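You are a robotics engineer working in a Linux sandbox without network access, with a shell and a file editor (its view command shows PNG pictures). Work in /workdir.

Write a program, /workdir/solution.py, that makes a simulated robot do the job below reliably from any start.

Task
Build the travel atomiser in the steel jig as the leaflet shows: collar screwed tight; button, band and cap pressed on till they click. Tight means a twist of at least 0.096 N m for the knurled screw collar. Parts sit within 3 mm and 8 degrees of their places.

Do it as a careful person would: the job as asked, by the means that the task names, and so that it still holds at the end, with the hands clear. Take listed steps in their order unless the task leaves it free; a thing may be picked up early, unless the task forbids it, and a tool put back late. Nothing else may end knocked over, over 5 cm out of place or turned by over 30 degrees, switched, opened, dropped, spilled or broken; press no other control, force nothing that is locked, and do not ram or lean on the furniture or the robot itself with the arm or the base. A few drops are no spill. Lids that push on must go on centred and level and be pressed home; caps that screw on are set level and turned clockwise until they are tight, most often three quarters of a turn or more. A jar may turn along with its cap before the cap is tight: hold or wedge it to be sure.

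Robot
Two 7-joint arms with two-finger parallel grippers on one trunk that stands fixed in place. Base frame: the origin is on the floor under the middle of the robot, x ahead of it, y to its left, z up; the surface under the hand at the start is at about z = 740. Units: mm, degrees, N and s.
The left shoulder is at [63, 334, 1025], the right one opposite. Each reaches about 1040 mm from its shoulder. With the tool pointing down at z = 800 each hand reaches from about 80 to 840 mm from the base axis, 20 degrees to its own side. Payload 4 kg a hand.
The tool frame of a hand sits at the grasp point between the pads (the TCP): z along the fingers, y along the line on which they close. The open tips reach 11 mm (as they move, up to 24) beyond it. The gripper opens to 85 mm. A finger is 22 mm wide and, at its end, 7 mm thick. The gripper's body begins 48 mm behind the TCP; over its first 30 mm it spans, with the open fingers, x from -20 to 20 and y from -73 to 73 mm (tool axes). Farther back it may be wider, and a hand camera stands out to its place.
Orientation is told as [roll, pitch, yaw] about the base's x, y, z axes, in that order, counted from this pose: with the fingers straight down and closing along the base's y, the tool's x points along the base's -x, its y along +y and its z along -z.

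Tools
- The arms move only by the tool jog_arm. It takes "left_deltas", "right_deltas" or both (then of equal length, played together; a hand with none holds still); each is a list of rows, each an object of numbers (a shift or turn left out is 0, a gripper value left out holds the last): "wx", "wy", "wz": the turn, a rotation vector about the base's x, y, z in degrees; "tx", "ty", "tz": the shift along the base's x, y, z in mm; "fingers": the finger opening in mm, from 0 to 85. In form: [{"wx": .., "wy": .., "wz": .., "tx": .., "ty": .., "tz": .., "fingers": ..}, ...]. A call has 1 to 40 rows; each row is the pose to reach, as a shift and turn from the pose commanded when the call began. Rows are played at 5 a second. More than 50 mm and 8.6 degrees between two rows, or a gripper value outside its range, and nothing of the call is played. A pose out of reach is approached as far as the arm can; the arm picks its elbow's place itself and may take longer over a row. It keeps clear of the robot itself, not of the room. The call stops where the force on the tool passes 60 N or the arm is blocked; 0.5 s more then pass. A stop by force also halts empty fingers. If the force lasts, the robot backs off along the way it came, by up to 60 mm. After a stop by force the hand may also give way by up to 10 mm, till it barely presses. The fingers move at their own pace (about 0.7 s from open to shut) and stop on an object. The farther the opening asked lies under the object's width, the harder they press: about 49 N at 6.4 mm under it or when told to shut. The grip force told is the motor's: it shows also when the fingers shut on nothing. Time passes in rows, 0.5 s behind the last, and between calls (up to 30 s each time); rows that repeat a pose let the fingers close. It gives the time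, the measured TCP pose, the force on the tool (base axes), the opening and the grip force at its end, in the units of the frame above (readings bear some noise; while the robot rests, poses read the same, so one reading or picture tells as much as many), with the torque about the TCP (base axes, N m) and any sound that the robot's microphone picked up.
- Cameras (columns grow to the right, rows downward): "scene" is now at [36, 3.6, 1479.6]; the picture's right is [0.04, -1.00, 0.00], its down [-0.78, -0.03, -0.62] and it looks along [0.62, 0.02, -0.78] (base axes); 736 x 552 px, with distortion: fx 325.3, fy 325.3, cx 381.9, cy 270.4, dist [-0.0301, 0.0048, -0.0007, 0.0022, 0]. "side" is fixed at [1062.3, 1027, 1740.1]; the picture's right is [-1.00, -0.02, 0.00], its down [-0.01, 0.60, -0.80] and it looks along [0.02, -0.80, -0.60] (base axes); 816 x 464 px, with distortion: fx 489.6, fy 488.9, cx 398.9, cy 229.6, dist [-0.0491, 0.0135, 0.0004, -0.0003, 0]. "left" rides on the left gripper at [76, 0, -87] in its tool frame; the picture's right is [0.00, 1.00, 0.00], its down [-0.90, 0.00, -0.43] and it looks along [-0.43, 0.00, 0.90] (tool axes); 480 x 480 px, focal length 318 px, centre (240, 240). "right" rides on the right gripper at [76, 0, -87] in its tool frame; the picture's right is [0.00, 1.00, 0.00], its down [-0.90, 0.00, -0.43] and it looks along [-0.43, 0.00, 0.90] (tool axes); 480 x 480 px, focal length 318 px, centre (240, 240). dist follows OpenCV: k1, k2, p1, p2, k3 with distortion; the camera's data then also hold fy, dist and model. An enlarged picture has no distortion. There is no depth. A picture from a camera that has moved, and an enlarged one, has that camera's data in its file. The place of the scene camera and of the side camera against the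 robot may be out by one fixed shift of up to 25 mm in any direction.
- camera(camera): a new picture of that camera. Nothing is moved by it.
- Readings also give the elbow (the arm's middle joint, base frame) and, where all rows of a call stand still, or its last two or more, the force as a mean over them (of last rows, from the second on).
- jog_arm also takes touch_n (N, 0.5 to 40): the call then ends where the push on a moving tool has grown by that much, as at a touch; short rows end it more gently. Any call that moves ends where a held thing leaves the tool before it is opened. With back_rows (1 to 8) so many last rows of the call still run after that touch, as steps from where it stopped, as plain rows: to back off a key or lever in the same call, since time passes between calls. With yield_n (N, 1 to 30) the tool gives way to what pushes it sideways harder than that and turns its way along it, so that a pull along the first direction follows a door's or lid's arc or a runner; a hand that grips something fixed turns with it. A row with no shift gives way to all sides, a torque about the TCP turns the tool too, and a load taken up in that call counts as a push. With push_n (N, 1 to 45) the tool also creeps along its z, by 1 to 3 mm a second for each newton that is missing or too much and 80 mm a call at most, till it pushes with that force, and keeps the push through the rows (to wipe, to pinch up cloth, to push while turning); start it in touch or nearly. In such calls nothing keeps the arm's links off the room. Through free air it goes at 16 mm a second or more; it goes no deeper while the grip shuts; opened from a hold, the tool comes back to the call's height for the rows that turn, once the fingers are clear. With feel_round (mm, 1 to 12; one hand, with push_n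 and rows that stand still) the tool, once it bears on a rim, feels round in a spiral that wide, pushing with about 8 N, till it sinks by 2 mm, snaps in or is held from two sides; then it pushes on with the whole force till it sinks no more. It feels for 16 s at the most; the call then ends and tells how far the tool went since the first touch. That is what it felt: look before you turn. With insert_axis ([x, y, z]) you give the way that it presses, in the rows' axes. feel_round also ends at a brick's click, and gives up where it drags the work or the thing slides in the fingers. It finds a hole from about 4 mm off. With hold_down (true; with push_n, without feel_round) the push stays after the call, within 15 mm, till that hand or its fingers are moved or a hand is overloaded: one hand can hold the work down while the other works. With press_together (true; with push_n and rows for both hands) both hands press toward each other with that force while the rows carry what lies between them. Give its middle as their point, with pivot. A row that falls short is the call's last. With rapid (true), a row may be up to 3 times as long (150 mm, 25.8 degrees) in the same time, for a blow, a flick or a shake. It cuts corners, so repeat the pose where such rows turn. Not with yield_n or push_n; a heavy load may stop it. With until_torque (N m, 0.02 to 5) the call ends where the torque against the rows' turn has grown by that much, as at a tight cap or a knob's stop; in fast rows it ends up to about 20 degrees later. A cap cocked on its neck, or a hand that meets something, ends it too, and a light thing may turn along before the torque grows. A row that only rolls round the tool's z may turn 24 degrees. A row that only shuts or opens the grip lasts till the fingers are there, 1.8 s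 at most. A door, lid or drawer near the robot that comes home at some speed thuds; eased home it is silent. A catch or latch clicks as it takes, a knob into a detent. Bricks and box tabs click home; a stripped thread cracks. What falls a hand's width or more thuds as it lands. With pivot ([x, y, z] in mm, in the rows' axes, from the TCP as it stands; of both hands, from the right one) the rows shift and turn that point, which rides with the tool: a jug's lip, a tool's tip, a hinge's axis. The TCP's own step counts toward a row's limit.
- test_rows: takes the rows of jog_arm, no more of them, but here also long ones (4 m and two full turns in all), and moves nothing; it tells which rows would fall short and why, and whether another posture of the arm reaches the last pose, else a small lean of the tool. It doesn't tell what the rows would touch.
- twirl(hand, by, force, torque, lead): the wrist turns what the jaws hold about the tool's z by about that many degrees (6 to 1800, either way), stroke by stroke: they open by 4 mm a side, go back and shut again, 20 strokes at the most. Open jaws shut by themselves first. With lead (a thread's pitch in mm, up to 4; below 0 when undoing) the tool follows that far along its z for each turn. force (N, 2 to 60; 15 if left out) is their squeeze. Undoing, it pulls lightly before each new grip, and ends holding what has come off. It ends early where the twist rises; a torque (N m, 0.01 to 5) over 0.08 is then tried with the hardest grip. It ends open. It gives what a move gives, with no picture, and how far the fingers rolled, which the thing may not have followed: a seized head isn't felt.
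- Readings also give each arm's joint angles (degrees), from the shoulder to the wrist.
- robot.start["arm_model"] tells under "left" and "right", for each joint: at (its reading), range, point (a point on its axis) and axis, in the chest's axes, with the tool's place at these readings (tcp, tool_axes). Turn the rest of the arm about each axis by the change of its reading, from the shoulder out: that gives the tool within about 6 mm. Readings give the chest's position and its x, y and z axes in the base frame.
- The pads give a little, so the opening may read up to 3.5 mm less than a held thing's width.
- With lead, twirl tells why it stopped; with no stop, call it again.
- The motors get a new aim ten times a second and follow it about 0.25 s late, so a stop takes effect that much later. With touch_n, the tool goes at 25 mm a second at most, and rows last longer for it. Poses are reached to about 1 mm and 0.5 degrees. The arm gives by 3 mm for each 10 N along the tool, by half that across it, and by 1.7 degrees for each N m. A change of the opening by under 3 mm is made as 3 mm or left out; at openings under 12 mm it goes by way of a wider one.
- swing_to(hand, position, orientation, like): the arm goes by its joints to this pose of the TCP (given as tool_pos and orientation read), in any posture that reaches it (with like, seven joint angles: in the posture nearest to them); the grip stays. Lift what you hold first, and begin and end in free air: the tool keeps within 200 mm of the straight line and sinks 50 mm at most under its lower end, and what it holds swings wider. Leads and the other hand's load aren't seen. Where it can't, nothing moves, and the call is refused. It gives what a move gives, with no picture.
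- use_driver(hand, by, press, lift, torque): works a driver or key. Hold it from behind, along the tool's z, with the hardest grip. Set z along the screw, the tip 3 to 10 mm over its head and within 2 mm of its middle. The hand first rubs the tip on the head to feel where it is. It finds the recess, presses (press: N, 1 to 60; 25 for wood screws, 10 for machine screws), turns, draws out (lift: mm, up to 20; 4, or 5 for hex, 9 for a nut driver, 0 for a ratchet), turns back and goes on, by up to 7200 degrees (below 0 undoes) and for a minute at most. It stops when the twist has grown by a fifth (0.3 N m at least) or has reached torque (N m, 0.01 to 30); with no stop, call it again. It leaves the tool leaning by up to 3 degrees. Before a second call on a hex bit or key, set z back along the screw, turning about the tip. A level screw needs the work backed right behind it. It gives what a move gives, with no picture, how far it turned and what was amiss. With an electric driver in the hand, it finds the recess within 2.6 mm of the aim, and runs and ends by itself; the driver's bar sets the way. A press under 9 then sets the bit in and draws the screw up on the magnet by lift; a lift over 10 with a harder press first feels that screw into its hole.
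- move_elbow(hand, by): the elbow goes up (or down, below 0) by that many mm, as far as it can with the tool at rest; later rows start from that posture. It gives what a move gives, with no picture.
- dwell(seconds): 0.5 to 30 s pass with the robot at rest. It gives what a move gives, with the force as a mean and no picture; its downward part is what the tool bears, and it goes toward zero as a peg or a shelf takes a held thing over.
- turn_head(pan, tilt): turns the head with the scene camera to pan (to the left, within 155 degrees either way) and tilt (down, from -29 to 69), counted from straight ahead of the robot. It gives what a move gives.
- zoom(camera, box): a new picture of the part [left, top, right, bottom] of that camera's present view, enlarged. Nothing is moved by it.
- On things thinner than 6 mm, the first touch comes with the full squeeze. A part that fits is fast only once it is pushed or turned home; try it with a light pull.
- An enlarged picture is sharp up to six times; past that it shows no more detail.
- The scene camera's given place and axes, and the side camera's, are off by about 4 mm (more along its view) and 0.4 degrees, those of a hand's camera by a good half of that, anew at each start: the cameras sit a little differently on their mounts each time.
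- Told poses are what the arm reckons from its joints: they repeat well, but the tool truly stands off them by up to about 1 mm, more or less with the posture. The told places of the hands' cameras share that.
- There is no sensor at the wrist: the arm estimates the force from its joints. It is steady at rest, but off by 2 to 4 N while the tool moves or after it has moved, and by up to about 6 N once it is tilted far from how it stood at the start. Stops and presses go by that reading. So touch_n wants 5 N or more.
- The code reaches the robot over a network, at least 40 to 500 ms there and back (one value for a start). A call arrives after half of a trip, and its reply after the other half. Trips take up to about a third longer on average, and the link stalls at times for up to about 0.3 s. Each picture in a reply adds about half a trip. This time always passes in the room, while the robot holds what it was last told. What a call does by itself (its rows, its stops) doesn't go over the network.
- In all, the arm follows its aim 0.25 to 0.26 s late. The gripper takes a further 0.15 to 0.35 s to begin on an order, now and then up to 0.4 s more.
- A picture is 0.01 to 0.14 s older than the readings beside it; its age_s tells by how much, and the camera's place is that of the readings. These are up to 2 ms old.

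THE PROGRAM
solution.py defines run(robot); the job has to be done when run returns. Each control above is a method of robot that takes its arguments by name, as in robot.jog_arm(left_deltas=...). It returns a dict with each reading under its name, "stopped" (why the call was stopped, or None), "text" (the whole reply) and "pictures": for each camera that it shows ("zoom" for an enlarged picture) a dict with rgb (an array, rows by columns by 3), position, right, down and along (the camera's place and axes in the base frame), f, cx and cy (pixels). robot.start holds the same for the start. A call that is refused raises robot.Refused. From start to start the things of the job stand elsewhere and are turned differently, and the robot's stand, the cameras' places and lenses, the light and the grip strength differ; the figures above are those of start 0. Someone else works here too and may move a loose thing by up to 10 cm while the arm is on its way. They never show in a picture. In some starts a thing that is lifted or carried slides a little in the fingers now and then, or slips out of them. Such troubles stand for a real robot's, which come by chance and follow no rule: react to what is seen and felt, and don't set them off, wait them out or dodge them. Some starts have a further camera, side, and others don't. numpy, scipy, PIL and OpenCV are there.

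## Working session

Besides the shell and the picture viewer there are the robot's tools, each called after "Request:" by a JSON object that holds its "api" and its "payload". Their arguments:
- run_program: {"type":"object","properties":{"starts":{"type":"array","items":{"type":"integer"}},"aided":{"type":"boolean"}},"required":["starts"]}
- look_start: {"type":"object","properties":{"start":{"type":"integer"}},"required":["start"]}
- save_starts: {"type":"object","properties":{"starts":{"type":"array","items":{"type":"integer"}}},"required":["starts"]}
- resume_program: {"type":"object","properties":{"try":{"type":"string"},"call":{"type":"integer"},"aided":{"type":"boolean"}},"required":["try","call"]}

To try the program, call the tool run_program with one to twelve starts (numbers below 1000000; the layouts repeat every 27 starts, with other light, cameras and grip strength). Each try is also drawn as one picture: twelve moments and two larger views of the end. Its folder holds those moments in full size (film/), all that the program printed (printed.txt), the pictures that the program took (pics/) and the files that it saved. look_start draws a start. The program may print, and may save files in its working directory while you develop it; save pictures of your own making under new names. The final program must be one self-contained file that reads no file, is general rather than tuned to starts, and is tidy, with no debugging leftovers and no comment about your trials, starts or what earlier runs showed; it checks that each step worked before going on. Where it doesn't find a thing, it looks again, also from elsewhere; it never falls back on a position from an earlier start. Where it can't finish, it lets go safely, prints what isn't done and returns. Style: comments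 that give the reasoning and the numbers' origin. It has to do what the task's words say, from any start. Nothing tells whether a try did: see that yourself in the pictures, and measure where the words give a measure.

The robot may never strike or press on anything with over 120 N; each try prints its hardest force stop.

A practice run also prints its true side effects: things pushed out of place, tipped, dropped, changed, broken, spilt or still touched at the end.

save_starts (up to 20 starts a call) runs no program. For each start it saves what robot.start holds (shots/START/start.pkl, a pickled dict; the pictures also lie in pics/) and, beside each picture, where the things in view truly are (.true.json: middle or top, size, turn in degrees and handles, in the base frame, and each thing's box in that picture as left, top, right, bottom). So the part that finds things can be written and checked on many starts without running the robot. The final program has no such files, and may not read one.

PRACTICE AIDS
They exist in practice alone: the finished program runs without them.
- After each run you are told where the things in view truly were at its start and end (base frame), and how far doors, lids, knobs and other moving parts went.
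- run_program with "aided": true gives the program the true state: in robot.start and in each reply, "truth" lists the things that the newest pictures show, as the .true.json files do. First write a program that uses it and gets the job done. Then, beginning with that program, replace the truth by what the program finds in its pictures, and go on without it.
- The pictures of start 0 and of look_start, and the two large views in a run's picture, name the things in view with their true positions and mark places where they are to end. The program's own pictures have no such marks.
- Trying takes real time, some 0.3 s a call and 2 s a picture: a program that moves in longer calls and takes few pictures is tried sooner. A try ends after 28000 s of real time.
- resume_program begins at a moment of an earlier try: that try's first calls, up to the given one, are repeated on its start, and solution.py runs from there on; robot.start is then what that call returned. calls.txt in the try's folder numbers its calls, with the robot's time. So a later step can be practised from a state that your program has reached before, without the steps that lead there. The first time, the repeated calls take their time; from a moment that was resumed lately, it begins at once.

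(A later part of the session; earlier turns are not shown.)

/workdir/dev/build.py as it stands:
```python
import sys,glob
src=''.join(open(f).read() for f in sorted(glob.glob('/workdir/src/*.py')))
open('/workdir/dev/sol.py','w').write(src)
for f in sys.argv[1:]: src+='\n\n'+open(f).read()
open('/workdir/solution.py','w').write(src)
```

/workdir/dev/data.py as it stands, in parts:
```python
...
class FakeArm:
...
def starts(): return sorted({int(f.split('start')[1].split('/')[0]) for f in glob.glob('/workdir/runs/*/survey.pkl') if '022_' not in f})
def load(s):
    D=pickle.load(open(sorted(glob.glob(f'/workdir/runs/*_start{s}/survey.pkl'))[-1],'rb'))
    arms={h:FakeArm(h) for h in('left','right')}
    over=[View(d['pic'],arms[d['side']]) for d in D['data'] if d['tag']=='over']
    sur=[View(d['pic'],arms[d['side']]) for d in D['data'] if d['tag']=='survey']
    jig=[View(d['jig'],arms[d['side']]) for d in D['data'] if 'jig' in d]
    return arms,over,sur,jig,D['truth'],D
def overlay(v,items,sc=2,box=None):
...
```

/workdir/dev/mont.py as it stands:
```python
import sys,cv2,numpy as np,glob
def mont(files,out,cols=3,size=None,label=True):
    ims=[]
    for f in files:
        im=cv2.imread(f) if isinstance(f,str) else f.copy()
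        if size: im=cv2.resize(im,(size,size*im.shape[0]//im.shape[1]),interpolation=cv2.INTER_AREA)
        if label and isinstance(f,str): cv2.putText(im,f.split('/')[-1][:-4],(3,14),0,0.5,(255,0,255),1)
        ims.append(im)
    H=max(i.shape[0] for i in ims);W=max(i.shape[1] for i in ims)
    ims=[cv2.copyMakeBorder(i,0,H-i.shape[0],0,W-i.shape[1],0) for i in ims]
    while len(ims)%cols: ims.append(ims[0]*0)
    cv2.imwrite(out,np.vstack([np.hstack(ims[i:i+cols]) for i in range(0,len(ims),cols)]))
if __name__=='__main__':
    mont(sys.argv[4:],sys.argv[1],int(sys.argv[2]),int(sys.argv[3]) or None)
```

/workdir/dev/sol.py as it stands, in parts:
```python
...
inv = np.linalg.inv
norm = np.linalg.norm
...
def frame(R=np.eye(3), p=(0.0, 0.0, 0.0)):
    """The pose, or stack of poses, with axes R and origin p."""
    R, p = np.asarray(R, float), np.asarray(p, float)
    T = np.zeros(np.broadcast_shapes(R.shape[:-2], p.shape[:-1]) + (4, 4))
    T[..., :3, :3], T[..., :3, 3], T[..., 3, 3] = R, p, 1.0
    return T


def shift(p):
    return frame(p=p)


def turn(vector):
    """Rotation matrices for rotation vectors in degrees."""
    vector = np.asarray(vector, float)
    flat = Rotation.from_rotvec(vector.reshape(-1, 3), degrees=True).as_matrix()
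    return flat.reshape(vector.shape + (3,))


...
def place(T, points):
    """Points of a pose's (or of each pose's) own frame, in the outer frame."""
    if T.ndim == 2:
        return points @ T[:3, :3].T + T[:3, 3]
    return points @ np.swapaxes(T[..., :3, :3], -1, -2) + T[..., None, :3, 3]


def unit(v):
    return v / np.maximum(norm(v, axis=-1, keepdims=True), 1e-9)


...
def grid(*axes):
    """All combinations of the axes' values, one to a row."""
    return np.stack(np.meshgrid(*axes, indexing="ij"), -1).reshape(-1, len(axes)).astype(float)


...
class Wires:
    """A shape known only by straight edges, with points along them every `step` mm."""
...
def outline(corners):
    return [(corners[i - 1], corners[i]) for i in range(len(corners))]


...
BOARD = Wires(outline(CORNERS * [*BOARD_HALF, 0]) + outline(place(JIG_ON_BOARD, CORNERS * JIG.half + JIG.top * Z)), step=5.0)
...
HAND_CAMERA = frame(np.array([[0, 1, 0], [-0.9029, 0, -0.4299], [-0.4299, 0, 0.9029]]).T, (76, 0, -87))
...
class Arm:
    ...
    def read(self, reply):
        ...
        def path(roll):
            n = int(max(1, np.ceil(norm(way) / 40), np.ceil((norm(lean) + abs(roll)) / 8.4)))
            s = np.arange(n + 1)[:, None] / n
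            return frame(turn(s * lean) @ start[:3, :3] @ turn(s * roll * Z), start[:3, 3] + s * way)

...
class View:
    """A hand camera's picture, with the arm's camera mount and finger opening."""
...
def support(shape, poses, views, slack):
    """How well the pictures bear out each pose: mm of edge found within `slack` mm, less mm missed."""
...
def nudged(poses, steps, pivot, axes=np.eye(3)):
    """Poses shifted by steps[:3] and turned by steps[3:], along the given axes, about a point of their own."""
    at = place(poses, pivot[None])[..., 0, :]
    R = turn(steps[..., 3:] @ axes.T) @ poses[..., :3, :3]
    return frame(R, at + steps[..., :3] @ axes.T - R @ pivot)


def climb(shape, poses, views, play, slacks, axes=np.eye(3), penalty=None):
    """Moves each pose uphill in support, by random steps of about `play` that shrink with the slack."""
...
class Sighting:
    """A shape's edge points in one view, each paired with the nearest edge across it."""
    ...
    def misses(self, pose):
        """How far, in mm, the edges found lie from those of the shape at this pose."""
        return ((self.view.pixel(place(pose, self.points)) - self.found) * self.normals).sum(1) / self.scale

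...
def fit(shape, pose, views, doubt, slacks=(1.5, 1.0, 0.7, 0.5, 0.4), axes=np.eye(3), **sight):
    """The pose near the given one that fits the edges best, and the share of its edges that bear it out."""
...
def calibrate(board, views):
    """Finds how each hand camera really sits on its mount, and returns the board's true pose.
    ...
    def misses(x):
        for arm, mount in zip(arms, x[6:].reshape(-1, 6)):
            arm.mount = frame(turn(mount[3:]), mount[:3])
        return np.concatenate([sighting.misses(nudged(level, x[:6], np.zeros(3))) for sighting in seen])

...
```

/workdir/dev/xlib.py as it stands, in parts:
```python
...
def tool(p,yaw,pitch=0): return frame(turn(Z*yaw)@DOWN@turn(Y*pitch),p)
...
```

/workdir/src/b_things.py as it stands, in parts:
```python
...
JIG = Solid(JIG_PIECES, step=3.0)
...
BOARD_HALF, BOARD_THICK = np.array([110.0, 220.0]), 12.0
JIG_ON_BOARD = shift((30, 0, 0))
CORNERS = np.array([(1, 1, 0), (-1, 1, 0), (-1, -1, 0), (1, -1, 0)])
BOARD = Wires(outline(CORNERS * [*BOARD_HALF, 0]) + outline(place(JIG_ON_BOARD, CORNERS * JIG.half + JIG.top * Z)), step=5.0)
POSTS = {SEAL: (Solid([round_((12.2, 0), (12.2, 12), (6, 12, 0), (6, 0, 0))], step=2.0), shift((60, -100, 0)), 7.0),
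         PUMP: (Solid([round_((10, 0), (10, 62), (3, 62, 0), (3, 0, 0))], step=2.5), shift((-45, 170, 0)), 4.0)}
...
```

View /workdir/tmp/m.png

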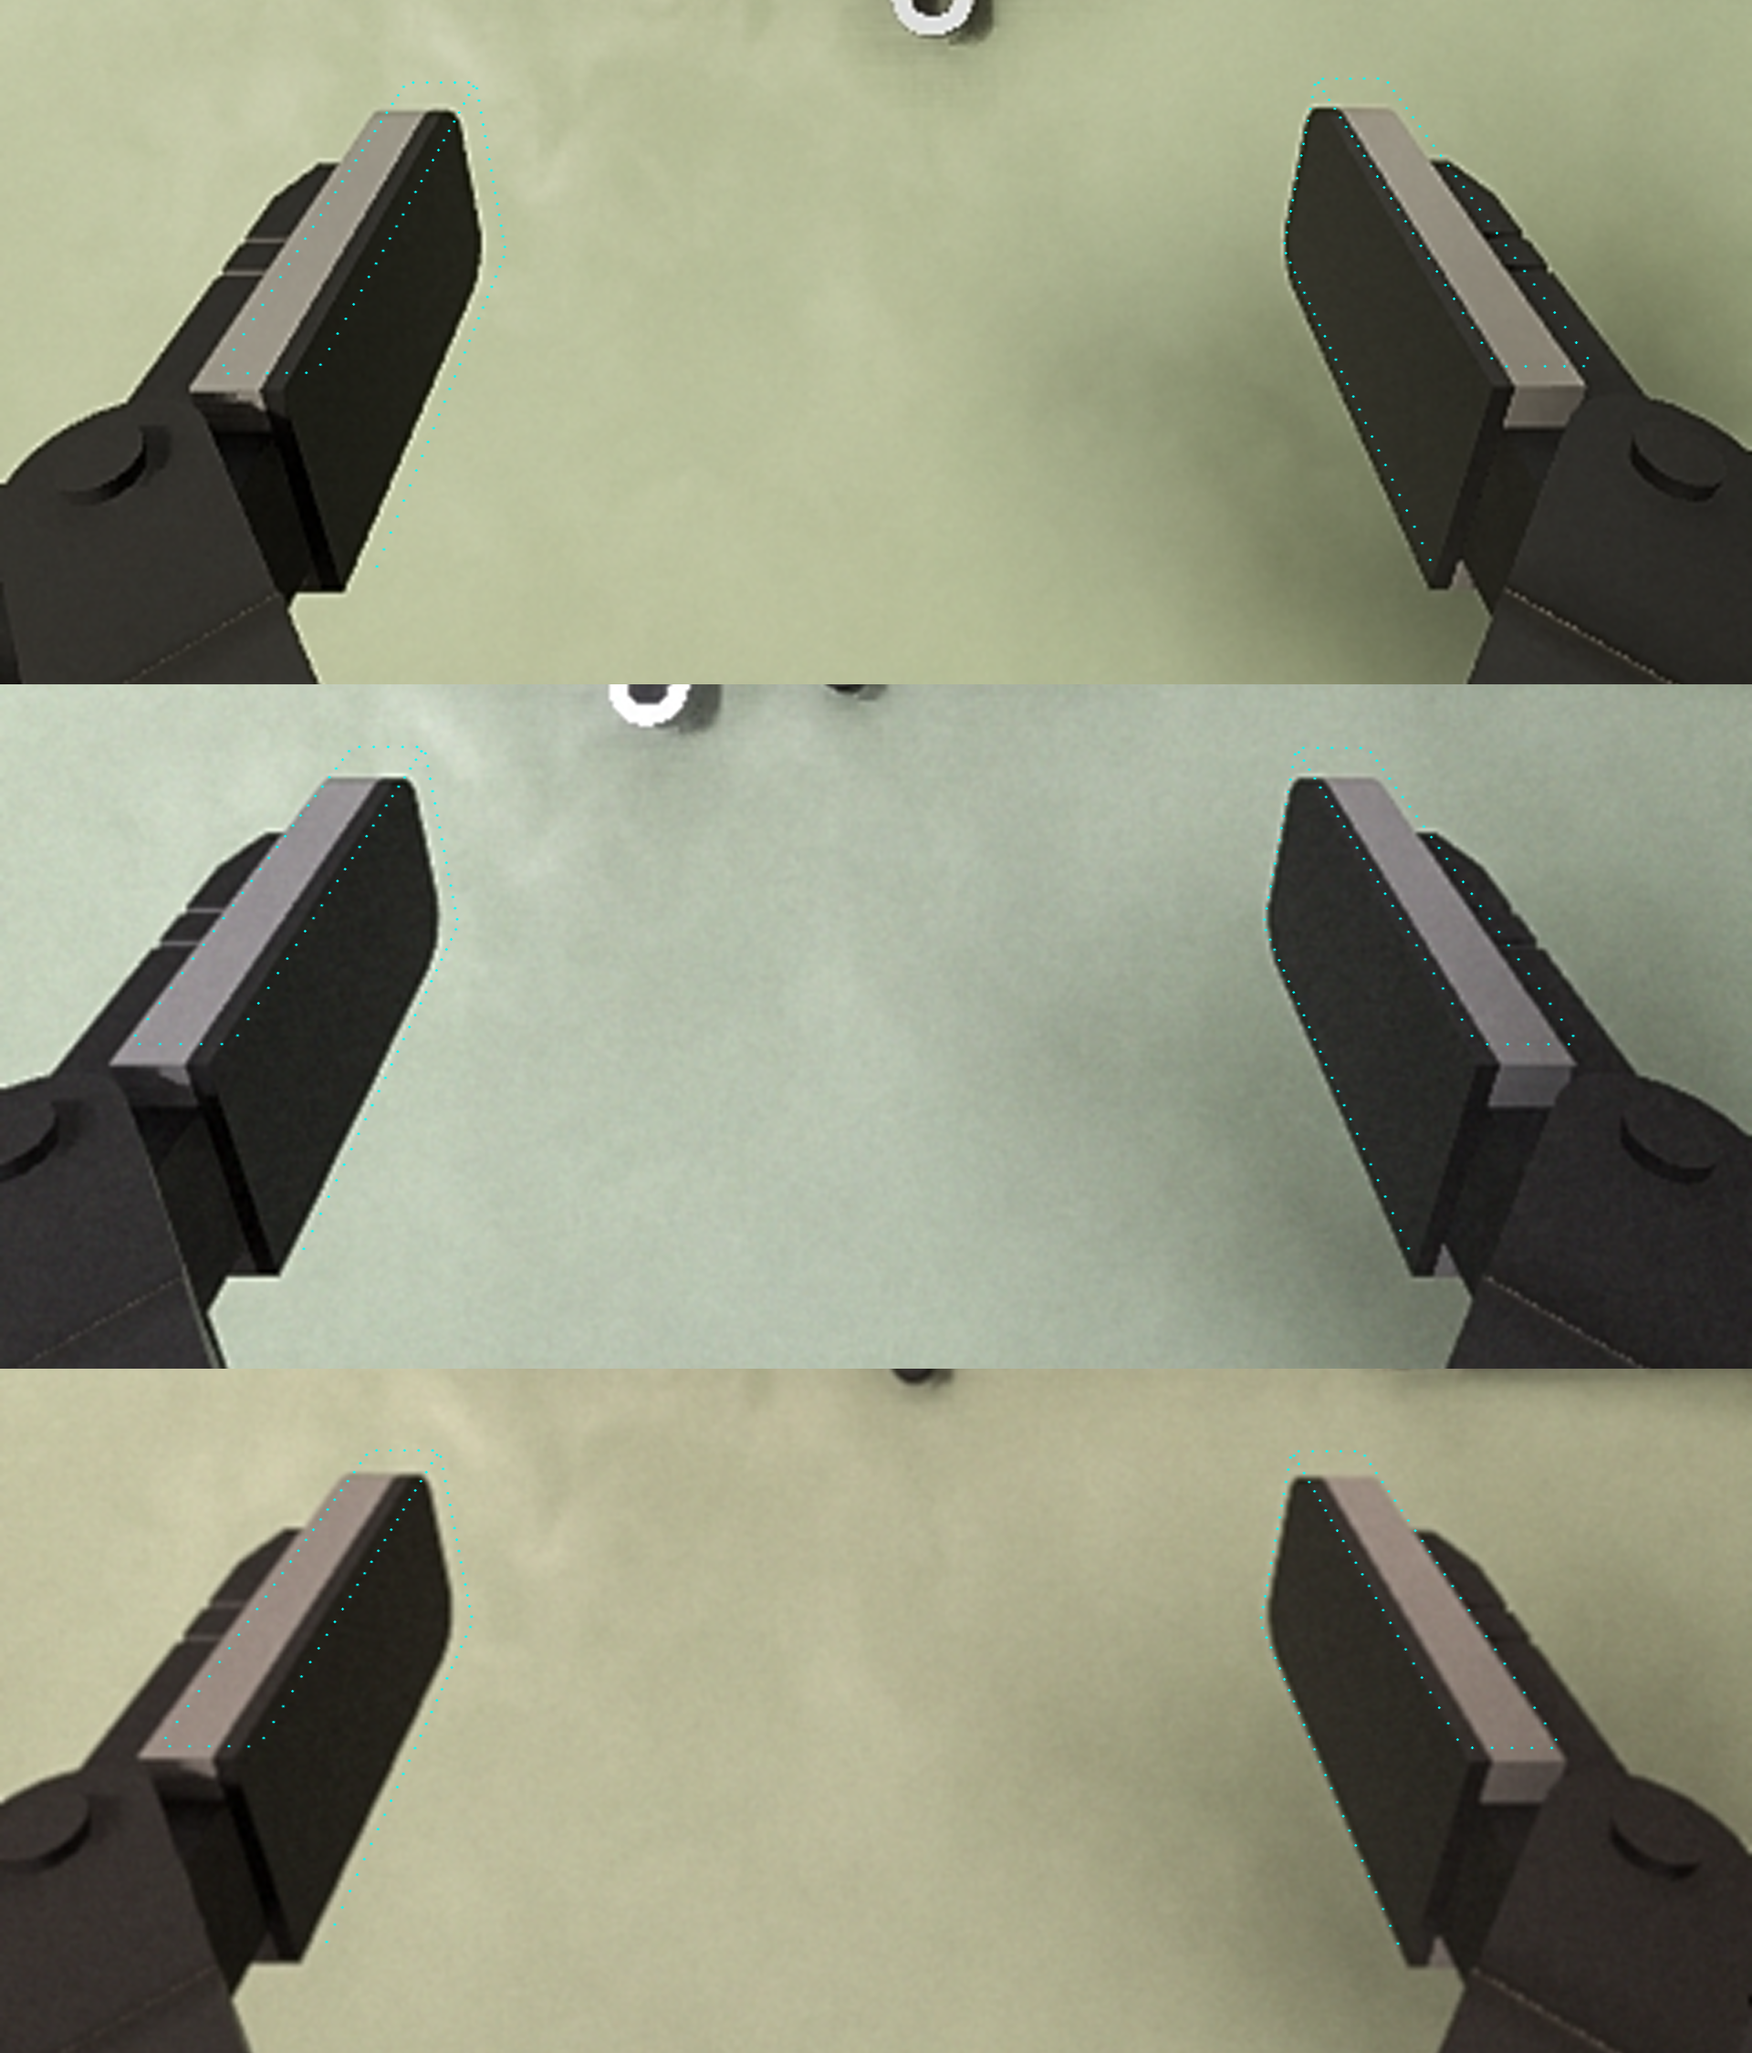

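```bash
cd /workdir && cat > tmp/b.py <<'E'
import sys; sys.path.insert(0,'/workdir/dev')
from data import *
from scipy.optimize import least_squares
cal=pickle.load(open('tmp/cal.pkl','rb'))
def pads(g):
    hx,yi,yg,yo,t,b=g
    seg=[]
    for s in (1,-1):
        seg+=[((hx,s*yg,t-2),(hx,s*yg,b+1)),((hx,s*yo,t-1),(hx,s*yo,b+1)),((hx,s*(yg+.7),t),(hx,s*(yo-.7),t)),((hx,s*(yg+.7),b),(hx,s*(yo-.7),b))]
        seg+=[((hx-3,s*yi,t),(-hx+3,s*yi,t)),((-hx,s*yi,t-4),(-hx,s*yi,b+1))]
    w=Wires.__new__(Wires); P=[];W=[];L=[]
    for (a,c),n in zip(np.array(seg,float),[12,12,4,4,8,12]*2):
        P.append(a+np.outer((np.arange(n)+.5)/n,c-a)); W.append(np.tile(unit(c-a),(n,1))); L+= [norm(c-a)/n]*n
    w.points,w.ways,w.weights=np.vstack(P),np.vstack(W),np.array(L); w.middle=w.points.mean(0); return w
g=np.array([11,42.6,44.2,49.2,8.2,-29.3])
V=[]
for s in starts():
    arms,over,sur,jig,truth,D=load(s); B,m=cal[s]
    for h in arms: arms[h].mount=m[h]
    V+=[(s,sur[0]),(s,sur[3])]
off=np.zeros((len(V),3))
for it,slack in enumerate((1.0,.6,.4,.3)):
    P=pads(g); F=[]
    for k,(s,v) in enumerate(V):
        T,sh=fit(P,v.tool@shift(off[k]),[v],[2,2,2,.01,.01,.01],slacks=(slack,slack*.7),in_hand=True); off[k]=place(inv(v.tool),T[:3,3])
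        F.append(Sighting(v,P,T,slack*.7,in_hand=True)); assert len(F[-1].points)==len(P.points)
    def res(x):
        P=pads(x[:6]); o=x[6:].reshape(-1,3); r=[]
        for k,(s,v) in enumerate(V):
            F[k].points=P.points; r.append(F[k].misses(v.tool@shift(o[k]))*np.sqrt(F[k].strengths)/0.1)
        return np.concatenate(r+[o.ravel()/1.0,[(x[0]-11)/0.01]])
    R=least_squares(res,np.r_[g,off.ravel()],loss='soft_l1'); g=R.x[:6]; off=R.x[6:].reshape(-1,3)
    print(g,'med',np.median(abs(R.fun))*.1)
print(off[0::2].T,off[1::2].T,sep='\n'); print(off[0::2].mean(0),off[1::2].mean(0),off.std(0))
told=np.array([place(HAND_CAMERA@inv(v.arm.mount)@inv(HAND_CAMERA),np.zeros(3))*0+ (HAND_CAMERA[:3,:3]@v.arm.mount[:3,3]-off[k]) for k,(s,v) in enumerate(V)]); print('mount err in tool axes mean',told.mean(0),told.std(0))
P=pads(g); mont([overlay(v,[(P,v.tool@shift(off[k]))],sc=4)[1050:1800] for k,(s,v) in enumerate(V) if k in (2,9)],'tmp/m.png',1)
E
python tmp/b.py
```

```text
[  9.86  42.95  45.97  51.33   9.82 -25.67] med 0.04730846577993008
[  9.85  42.95  45.98  51.36   9.84 -25.62] med 0.04377105241803246
[  9.85  42.95  45.98  51.36   9.84 -25.62] med 0.04353898673374189
[  9.85  42.95  45.98  51.36   9.84 -25.63] med 0.04345509466542404
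[[-1.61 -1.   -1.55 -1.02 -1.29 -1.51 -0.03 -0.72 -0.53 -0.3  -0.18]
 [-0.79 -0.34 -1.01 -0.46 -1.36 -0.73 -0.85 -0.64 -1.   -0.65 -0.41]
 [-0.06 -0.23  0.06 -0.02 -0.33  0.36  0.65 -0.27  0.02 -0.06  0.56]]
[[-1.05 -1.25 -1.53 -1.63 -1.86  0.84 -0.41 -1.09 -0.68 -0.68 -0.85]
 [ 0.41  0.91  0.09  1.4   0.31  0.39 -0.36  0.56 -0.4   0.95 -0.18]
 [-0.09  0.25  0.6  -0.37 -1.03  0.07  0.1  -0.02  0.07 -0.05 -0.3 ]]
[-0.89 -0.75  0.06] [-0.93  0.37 -0.07] [0.63 0.71 0.36]
mount err in tool axes mean [ 1.47  0.34 -2.4 ] [1.8  1.28 2.52]
```

View /workdir/tmp/m.png

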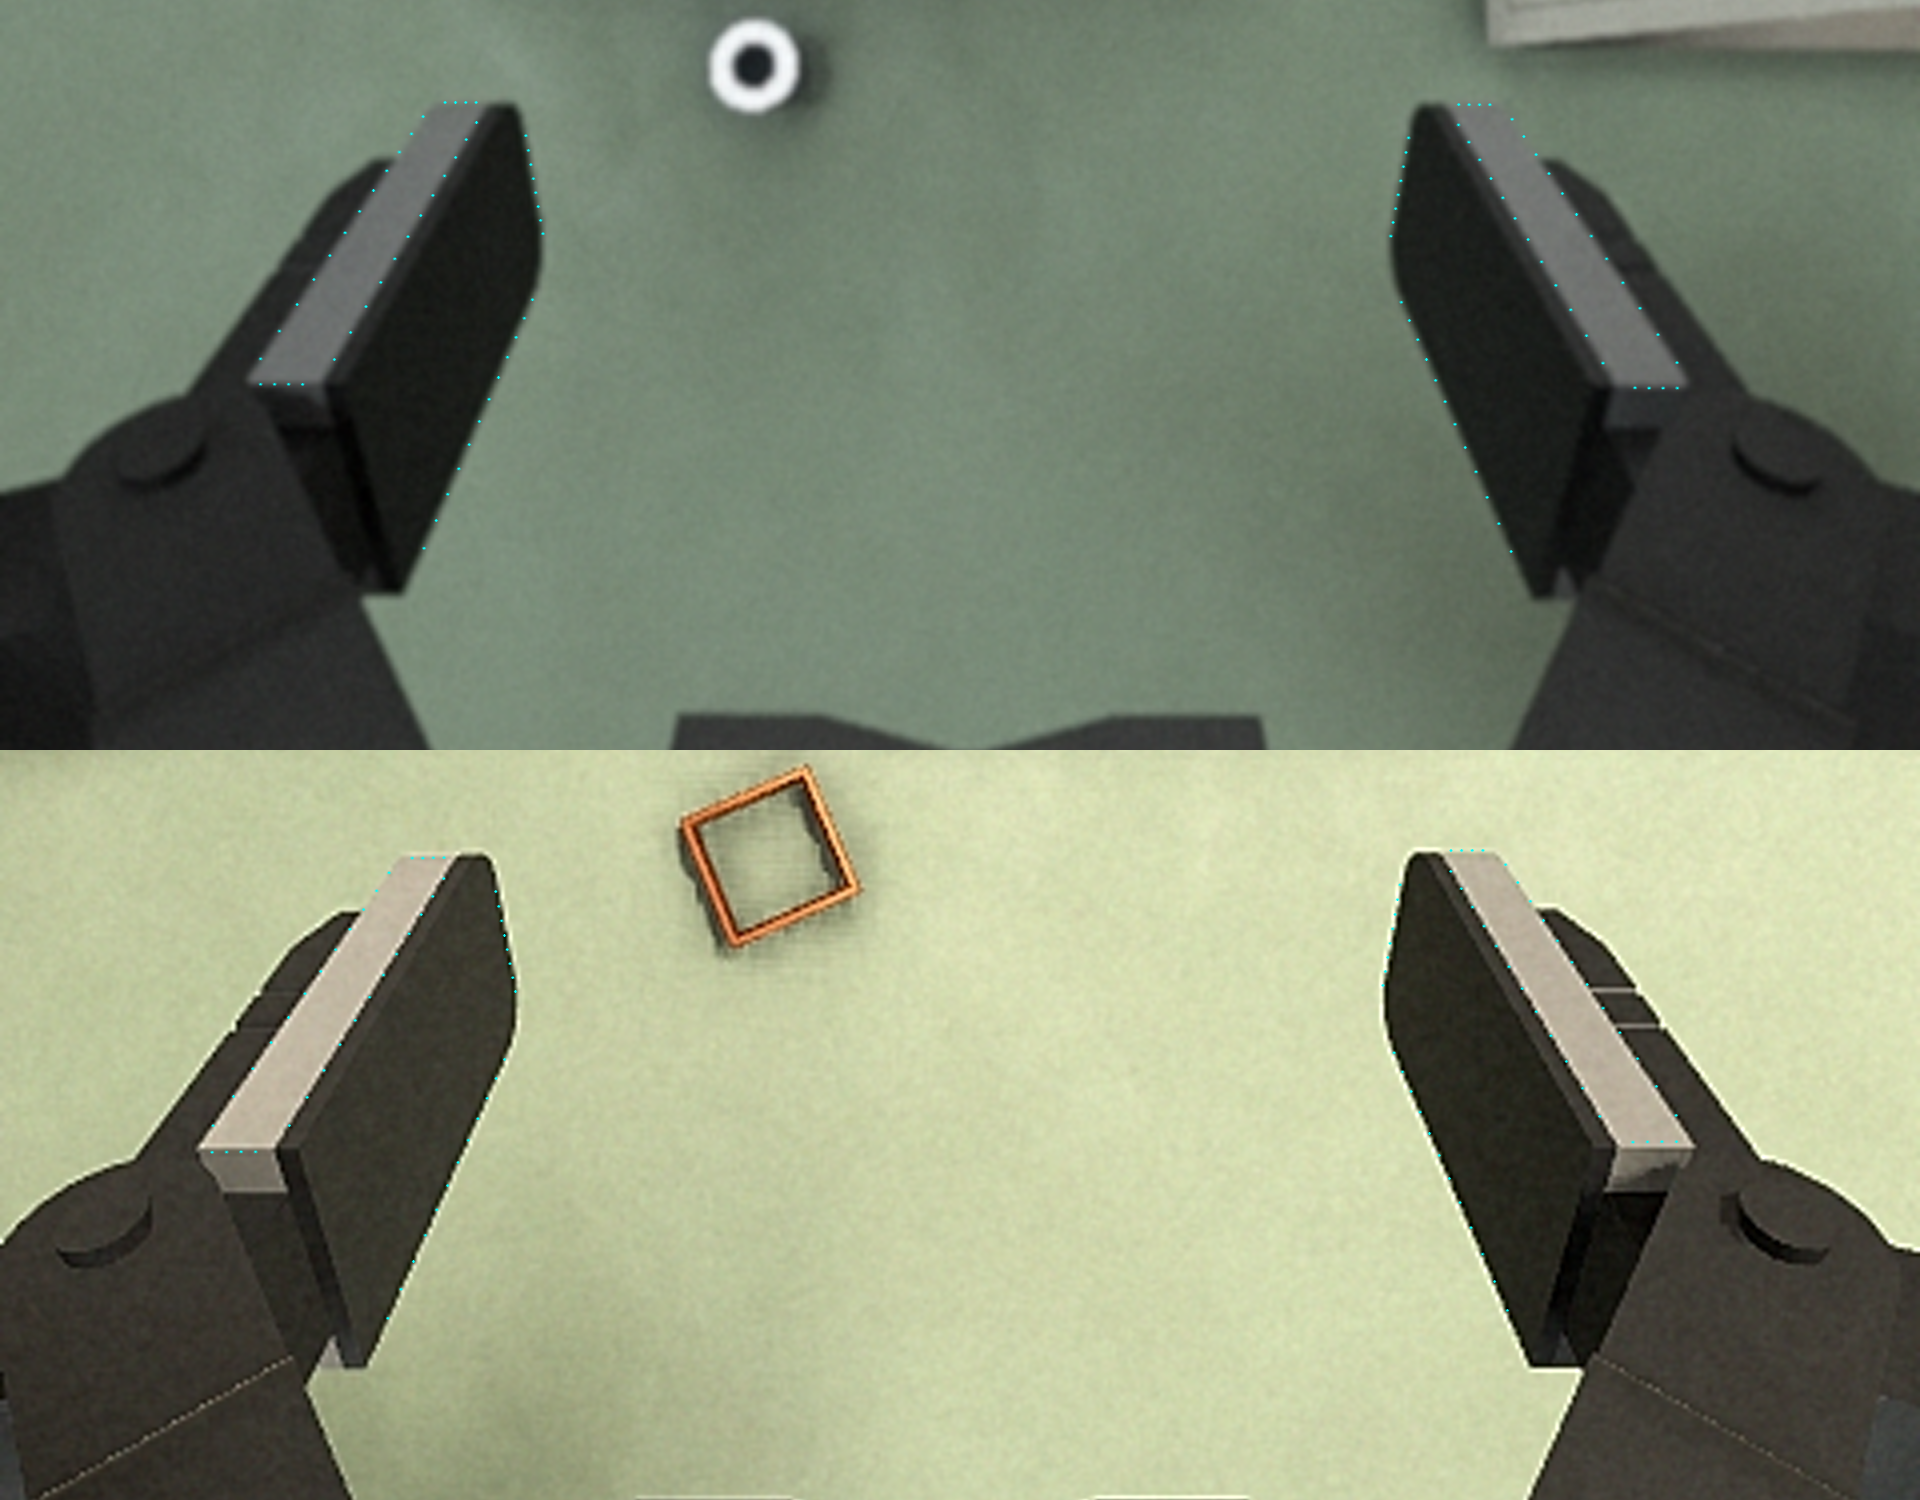

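```bash
cd /workdir && cat > tmp/b.py <<'E'
import sys; sys.path.insert(0,'/workdir/dev')
from data import *
from scipy.optimize import least_squares
cal=pickle.load(open('tmp/cal.pkl','rb'))
A=[]
for s in starts():
    arms,over,sur,jig,truth,D=load(s); B,m=cal[s]
    for h in arms: arms[h].mount=m[h]
    seen=[]
    tiles=[[View(t,arms[d['side']]) for t in d['tiles']] for d in D['data'] if d['tag']=='survey']
    for vs in tiles:
        P,sh=fit(BOARD,B,vs,[9,9,9,1,1,1]); seen+=[Sighting(v,BOARD,P,0.5) for v in vs]
    seen=[S for S in seen if len(S.points)]
    base=[S.points.copy() for S in seen]
    def res(x):
        for a,mm in zip(arms.values(),x[6:18].reshape(-1,6)): a.mount=frame(turn(mm[3:]),mm[:3])
        r=[]
        for S,p in zip(seen,base):
            q=p.copy(); j=p[:,2]>5
            q[~j,0]*=1-x[18]/110; q[~j,1]*=1-x[19]/220; q[j,0]=30+(q[j,0]-30)*(1-x[20]/45); q[j,1]*=1-x[20]/45; q[j,2]+=x[21]
            S.points=q; r.append(S.misses(nudged(B,x[:6],np.zeros(3)))*np.sqrt(S.strengths)/0.4)
        return np.concatenate(r+[x[6:18]/np.array([3,3,5,.3,.3,.3]*2),x[3:5]/0.02])
    R=least_squares(res,np.zeros(22),loss='soft_l1'); x=R.x
    print(s,'z %.2f'%(B[2,3]+x[2]),x[6:9],x[12:15],'insets',x[18:],'med %.2f'%(np.median(abs(R.fun))*.4)); A.append(np.r_[B[2,3]+x[2],x[6:]])
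print(np.mean(A,0),np.std(A,0),sep='\n')
E
python tmp/b.py
```

```text
0 z 750.29 [2.08 1.47 3.49] [-0.17  1.65 -1.55] insets [ 0.1  -0.09  0.14  1.29] med 0.12
1 z 750.49 [ 0.16  0.01 -4.11] [-1.4  -1.62 -3.81] insets [0.56 0.52 0.32 0.95] med 0.10
2 z 750.22 [ 2.67 -1.82 -5.01] [ 2.53  0.58 -4.05] insets [ 0.07 -0.16  0.25  1.44] med 0.12
3 z 751.02 [-1.71  2.29 -0.85] [ 0.32 -2.07 -4.5 ] insets [ 0.11 -0.01  0.18  1.15] med 0.17
7 z 750.77 [-1.83 -0.59  0.09] [ 1.48  1.2  -2.42] insets [0.18 0.18 0.29 1.44] med 0.10
8 z 750.49 [ 0.17  1.43 -6.94] [1.48 0.4  4.76] insets [0.19 0.26 0.19 1.51] med 0.16
11 z 750.19 [-1.1  -0.19 -0.02] [ 0.82 -0.91 -1.36] insets [-0.21 -0.65  0.1   1.13] med 0.08
12 z 750.87 [ 1.41 -0.74  1.98] [1.68 0.26 2.67] insets [0.3  0.17 0.29 0.87] med 0.12
15 z 749.39 [-2.8  -1.12  0.3 ] [ 0.4  -0.64  0.57] insets [0.6  0.85 0.35 1.36] med 0.12
18 z 750.74 [ 1.2   0.35 -2.98] [0.87 1.36 0.19] insets [0.14 0.03 0.19 1.26] med 0.13
24 z 750.76 [-0.02  0.77 -3.84] [-0.42  1.68 -4.05] insets [-0.39 -1.12  0.04  1.59] med 0.17
[750.48   0.02   0.17  -1.63   0.07  -0.     0.11   0.69   0.17  -1.23   0.03  -0.03   0.02   0.15  -0.     0.21   1.27]
[0.43 1.66 1.18 3.04 0.16 0.13 0.16 1.05 1.25 2.88 0.1  0.18 0.3  0.28 0.51 0.09 0.22]
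```

```bash
cd /workdir && python - <<'E'
s=open('src/b_things.py').read()
s=s.replace('''BOARD = Wires(outline(CORNERS * [*BOARD_HALF, 0]) + outline(place(JIG_ON_BOARD, CORNERS * JIG.half + JIG.top * Z)), step=5.0)
''','''BOARD = Wires(outline(CORNERS * [*BOARD_HALF, 0] - 1.4 * Z)     # its edges are rounded, and show that much lower
              + outline(place(JIG_ON_BOARD, CORNERS * 44.8 + 23.9 * Z)), step=5.0)
''')
open('src/b_things.py','w').write(s)
E
python dev/build.py; cat > tmp/b.py <<'E'
import sys; sys.path.insert(0,'/workdir/dev')
from data import *
from scipy.optimize import least_squares
cal=pickle.load(open('tmp/cal.pkl','rb'))
def pads(g):
    hx,yi,yg,yo,t,b,t2,hx2=g
    seg=[]
    for s in (1,-1):
        seg+=[((hx,s*yg,t-2),(hx,s*yg,b+1)),((hx,s*yo,t-1),(hx,s*yo,b+1)),((hx,s*(yg+.7),t),(hx,s*(yo-.7),t)),((hx,s*(yg+.7),b),(hx,s*(yo-.7),b))]
        seg+=[((hx-3,s*yi,t2),(-hx+3,s*yi,t2)),((-hx2,s*yi,t-4),(-hx2,s*yi,b+1))]
    w=Wires.__new__(Wires); P=[];W=[];L=[]
    for (a,c),n in zip(np.array(seg,float),[12,12,4,4,8,12]*2):
        P.append(a+np.outer((np.arange(n)+.5)/n,c-a)); W.append(np.tile(unit(c-a),(n,1))); L+= [norm(c-a)/n]*n
    w.points,w.ways,w.weights=np.vstack(P),np.vstack(W),np.array(L); w.middle=w.points.mean(0); return w
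g=np.array([11,42.6,44.2,49.2,8.2,-29.3,9,11])
V=[]
for s in starts():
    arms,over,sur,jig,truth,D=load(s); B,m=cal[s]
    for h in arms: arms[h].mount=m[h]
    B,rms,n=calibrate(B,sur+jig+over)
    print(s,B[:3,3]-np.r_[truth['board']['centre'][:2],752],rms,n,[a.mount[:3,3] for a in arms.values()])
    V+=[(s,sur[0]),(s,sur[3])]
print('mean mount',np.mean([v.arm.mount[:3,3] for s,v in V],0))
off=np.zeros((len(V),3))
for it,slack in enumerate((1.0,.6,.4,.3)):
    P=pads(g); F=[]
    for k,(s,v) in enumerate(V):
        T,sh=fit(P,v.tool@shift(off[k]),[v],[2,2,2,.01,.01,.01],slacks=(slack,slack*.7),in_hand=True); off[k]=place(inv(v.tool),T[:3,3])
        F.append(Sighting(v,P,T,slack*.7,in_hand=True)); assert len(F[-1].points)==len(P.points)
    def res(x):
        P=pads(np.r_[11,42.6,x[:6]]); o=x[6:].reshape(-1,3); r=[]
        for k,(s,v) in enumerate(V):
            F[k].points=P.points; r.append(F[k].misses(v.tool@shift(o[k]))*np.sqrt(F[k].strengths)/0.1)
        return np.concatenate(r+[o.ravel()/1.0])
    R=least_squares(res,np.r_[g[2:],off.ravel()],loss='soft_l1'); g[2:]=R.x[:6]; off=R.x[6:].reshape(-1,3)
    print(g,'med',np.median(abs(R.fun))*.1)
print(off[0::2].T,off[1::2].T,sep='\n'); print(off[0::2].mean(0),off[1::2].mean(0),off.std(0))
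P=pads(g); O=[]
for s in range(30):
    st=pickle.load(open(f'shots/{s}/start.pkl','rb'))
    for h in('left','right'):
        v=View(st['pictures'][h],FakeArm(h))
        T,_=climb(P,v.tool[None],[v],[2,2,3,0,0,0],(4,2.5,1.5,.8),axes=v.tool[:3,:3])
        T,sh=fit(P,T[0],[v],[5,5,5,.01,.01,.01],slacks=(.6,.4,.3),in_hand=True); O.append(np.r_[place(inv(v.tool),T[:3,3]),sh])
O=np.array(O); print(np.sort(O[:,3])); O=O[O[:,3]>.6]; print(len(O),O.mean(0),O.std(0)); print(np.sort(O[:,:3]@HAND_CAMERA[:3,2]))
E
python tmp/b.py
```

```text
0 [-0.53  1.14 -0.3 ] 0.39093324046176103 16 [array([1.61, 2.74, 3.9 ]), array([-0.83,  1.64, -1.68])]
1 [ 0.11 -0.37 -0.03] 0.4043804503738544 16 [array([-0.68,  0.95, -5.57]), array([-0.57, -1.08, -4.96])]
2 [0.15 2.05 0.01] 0.3884750579309961 16 [array([ 1.09, -0.45, -4.99]), array([ 1.3 ,  0.68, -4.78])]
3 [0.9  1.55 0.52] 0.4089934669714194 16 [array([-1.38,  3.55, -0.49]), array([ 0.34, -0.36, -4.12])]
7 [-0.27  0.1   0.53] 0.35186271714233075 16 [array([-2.57,  0.22, -0.38]), array([ 0.97,  2.09, -2.97])]
8 [ 0.48  2.56 -0.03] 0.44951265717187083 16 [array([-2.01,  1.8 , -6.37]), array([-0.33, -1.03,  2.98])]
11 [ 1.05  0.42 -0.79] 0.32978318927819994 16 [array([-0.45, -1.34,  0.23]), array([ 0.51, -1.33, -0.73])]
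12 [-0.   -0.48  0.21] 0.3664598850704289 16 [array([ 1.78, -0.34,  1.16]), array([2.63, 0.9 , 2.12])]
15 [ 1.39 -0.58 -0.32] 0.4774553887170802 16 [array([-2.14, -1.87, -2.83]), array([ 1.22,  0.02, -1.28])]
18 [ 0.66 -1.2   0.31] 0.3747160844158879 16 [array([ 0.6 , -0.16, -3.6 ]), array([ 0.77,  1.23, -0.48])]
24 [-0.62 -0.19 -0.52] 0.4625577805022281 16 [array([-0.06, -0.86, -2.5 ]), array([-0.6 ,  0.32, -2.58])]
mean mount [ 0.05  0.33 -1.81]
[ 11.    42.6   44.09  49.23   6.34 -29.04   9.64  10.77] med 0.04563649156379426
[ 11.    42.6   44.15  49.32   6.47 -29.14   9.66  10.68] med 0.03995276632933708
[ 11.    42.6   44.17  49.34   6.5  -29.18   9.65  10.66] med 0.038756333142088574
[ 11.    42.6   44.18  49.35   6.52 -29.17   9.65  10.64] med 0.038461344483892275
[[-0.53  0.29 -0.12 -0.05 -0.04 -0.51  1.62  0.84  1.23  1.1   1.41]
 [-0.19 -0.33 -1.31 -0.62 -1.46 -0.78 -0.45 -0.12 -0.95 -0.25 -0.31]
 [ 0.19 -0.41 -0.11 -0.25 -0.17  0.71  0.37 -0.18  0.09 -0.01  0.2 ]]
[[ 0.06  0.37 -0.12 -0.3  -0.48  2.29  1.19  0.29  0.89  0.62  0.62]
 [ 0.25  0.39 -0.76  0.86 -0.42  0.18 -0.48  0.09 -0.55  1.02 -0.34]
 [-0.01  0.15  0.38 -0.27 -0.71  0.7  -0.23 -0.06  0.3  -0.02 -0.62]]
[ 0.48 -0.61  0.04] [ 0.49  0.02 -0.04] [0.75 0.59 0.36]
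[0.28 0.34 0.43 0.47 0.5  0.5  0.52 0.52 0.52 0.54 0.55 0.55 0.55 0.57 0.57 0.57 0.57 0.58 0.58 0.59 0.59 0.59 0.59 0.6  0.6  0.6  0.6  0.6  0.6  0.62 0.62 0.62 0.62
 0.63 0.63 0.63 0.63 0.64 0.65 0.66 0.68 0.7  0.78 0.85 0.95 0.95 0.96 0.97 0.97 0.97 0.98 0.98 0.98 0.98 0.98 0.98 0.98 0.98 0.98 0.98]
35 [ 2.01 -0.19 -0.4   0.8 ] [1.51 2.15 2.35 0.17]
[-6.16 -6.08 -5.61 -4.53 -3.67 -3.55 -3.52 -3.42 -3.3  -2.91 -2.57 -2.45 -2.14 -1.95 -1.84 -1.78 -1.74 -1.25 -0.76 -0.52  0.1   0.2   0.27  0.37  0.38  0.43  0.44  0.75
  0.76  0.9   1.42  1.53  1.79  3.69  3.86]
```

```bash
cd /workdir && cat > tmp/b.py <<'E'
import sys; sys.path.insert(0,'/workdir/dev')
from data import *
seg=[]
for s in (1,-1):
    for a,b in (((11,44.2,4.5),(11,44.2,-28)),((11,49.35,5.5),(11,49.35,-28)),((11,44.9,6.5),(11,48.6,6.5)),((11,44.9,-29.2),(11,48.6,-29.2)),((7,42.6,9.65),(-7,42.6,9.65)),((-10.65,42.6,2.5),(-10.65,42.6,-28))):
        seg.append(np.array([a,b])*[1,s,1])
P=Wires(seg,1.5); O=[]; ims=[]
for s in range(30):
    st=pickle.load(open(f'shots/{s}/start.pkl','rb'))
    for h in('left','right'):
        v=View(st['pictures'][h],FakeArm(h)); v.free[:]=True
        G=v.tool@shift(grid(np.arange(-8,8.1,.8),np.arange(-8,8.1,.8),np.arange(-10,10.1,1.25)))
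        sc=support(P,G,[v],1.0)
        T,sh=fit(P,G[sc.argmax()],[v],[5,5,5,.01,.01,.01],slacks=(.6,.4,.3),in_hand=True); O.append(np.r_[place(inv(v.tool),T[:3,3]),sh])
O=np.array(O); print(np.sort(O[:,3])); print(O[[0,1,2,3,4,5,6,7,14,15,16,17]]@np.r_[HAND_CAMERA[:3,2],0]); O=O[O[:,3]>.8]; print(len(O),O.mean(0),O.std(0)); C=O[:,:3]@HAND_CAMERA[:3,:3]; print(C.mean(0),C.std(0)); print(np.sort(C[:,2]))
E
python tmp/b.py
```

```text
[0.96 0.96 0.97 0.97 0.97 0.97 0.97 0.97 0.97 0.97 0.97 0.97 0.97 0.97 0.97 0.97 0.98 0.98 0.98 0.98 0.98 0.98 0.98 0.98 0.98 0.98 0.98 0.98 0.98 0.98 0.98 0.98 0.98
 0.98 0.98 0.98 0.98 0.98 0.98 0.98 0.98 0.98 0.98 0.98 0.98 0.98 0.99 0.99 0.99 0.99 0.99 0.99 0.99 0.99 0.99 0.99 0.99 0.99 0.99 0.99]
[-3.64  1.55  4.99  4.9   4.89  5.42  0.12  3.96  0.28  2.17  6.6  -3.46]
60 [ 0.27 -0.26  1.28  0.98] [1.78 1.32 2.34 0.01]
[-0.26 -0.8   1.04] [1.32 1.34 2.62]
[-4.48 -4.4  -3.64 -3.46 -3.29 -2.16 -2.13 -1.9  -1.83 -1.82 -1.66 -1.64 -1.25 -0.88 -0.72 -0.38 -0.02  0.04  0.12  0.17  0.2   0.23  0.28  0.32  0.36  0.46  0.49  0.53
  0.62  0.71  0.75  0.79  0.91  1.22  1.54  1.55  1.61  1.69  1.84  2.02  2.17  2.33  2.37  2.42  2.77  3.09  3.15  3.32  3.48  3.71  3.73  3.96  4.89  4.9   4.95  4.99
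  5.42  5.56  5.89  6.6 ]
```

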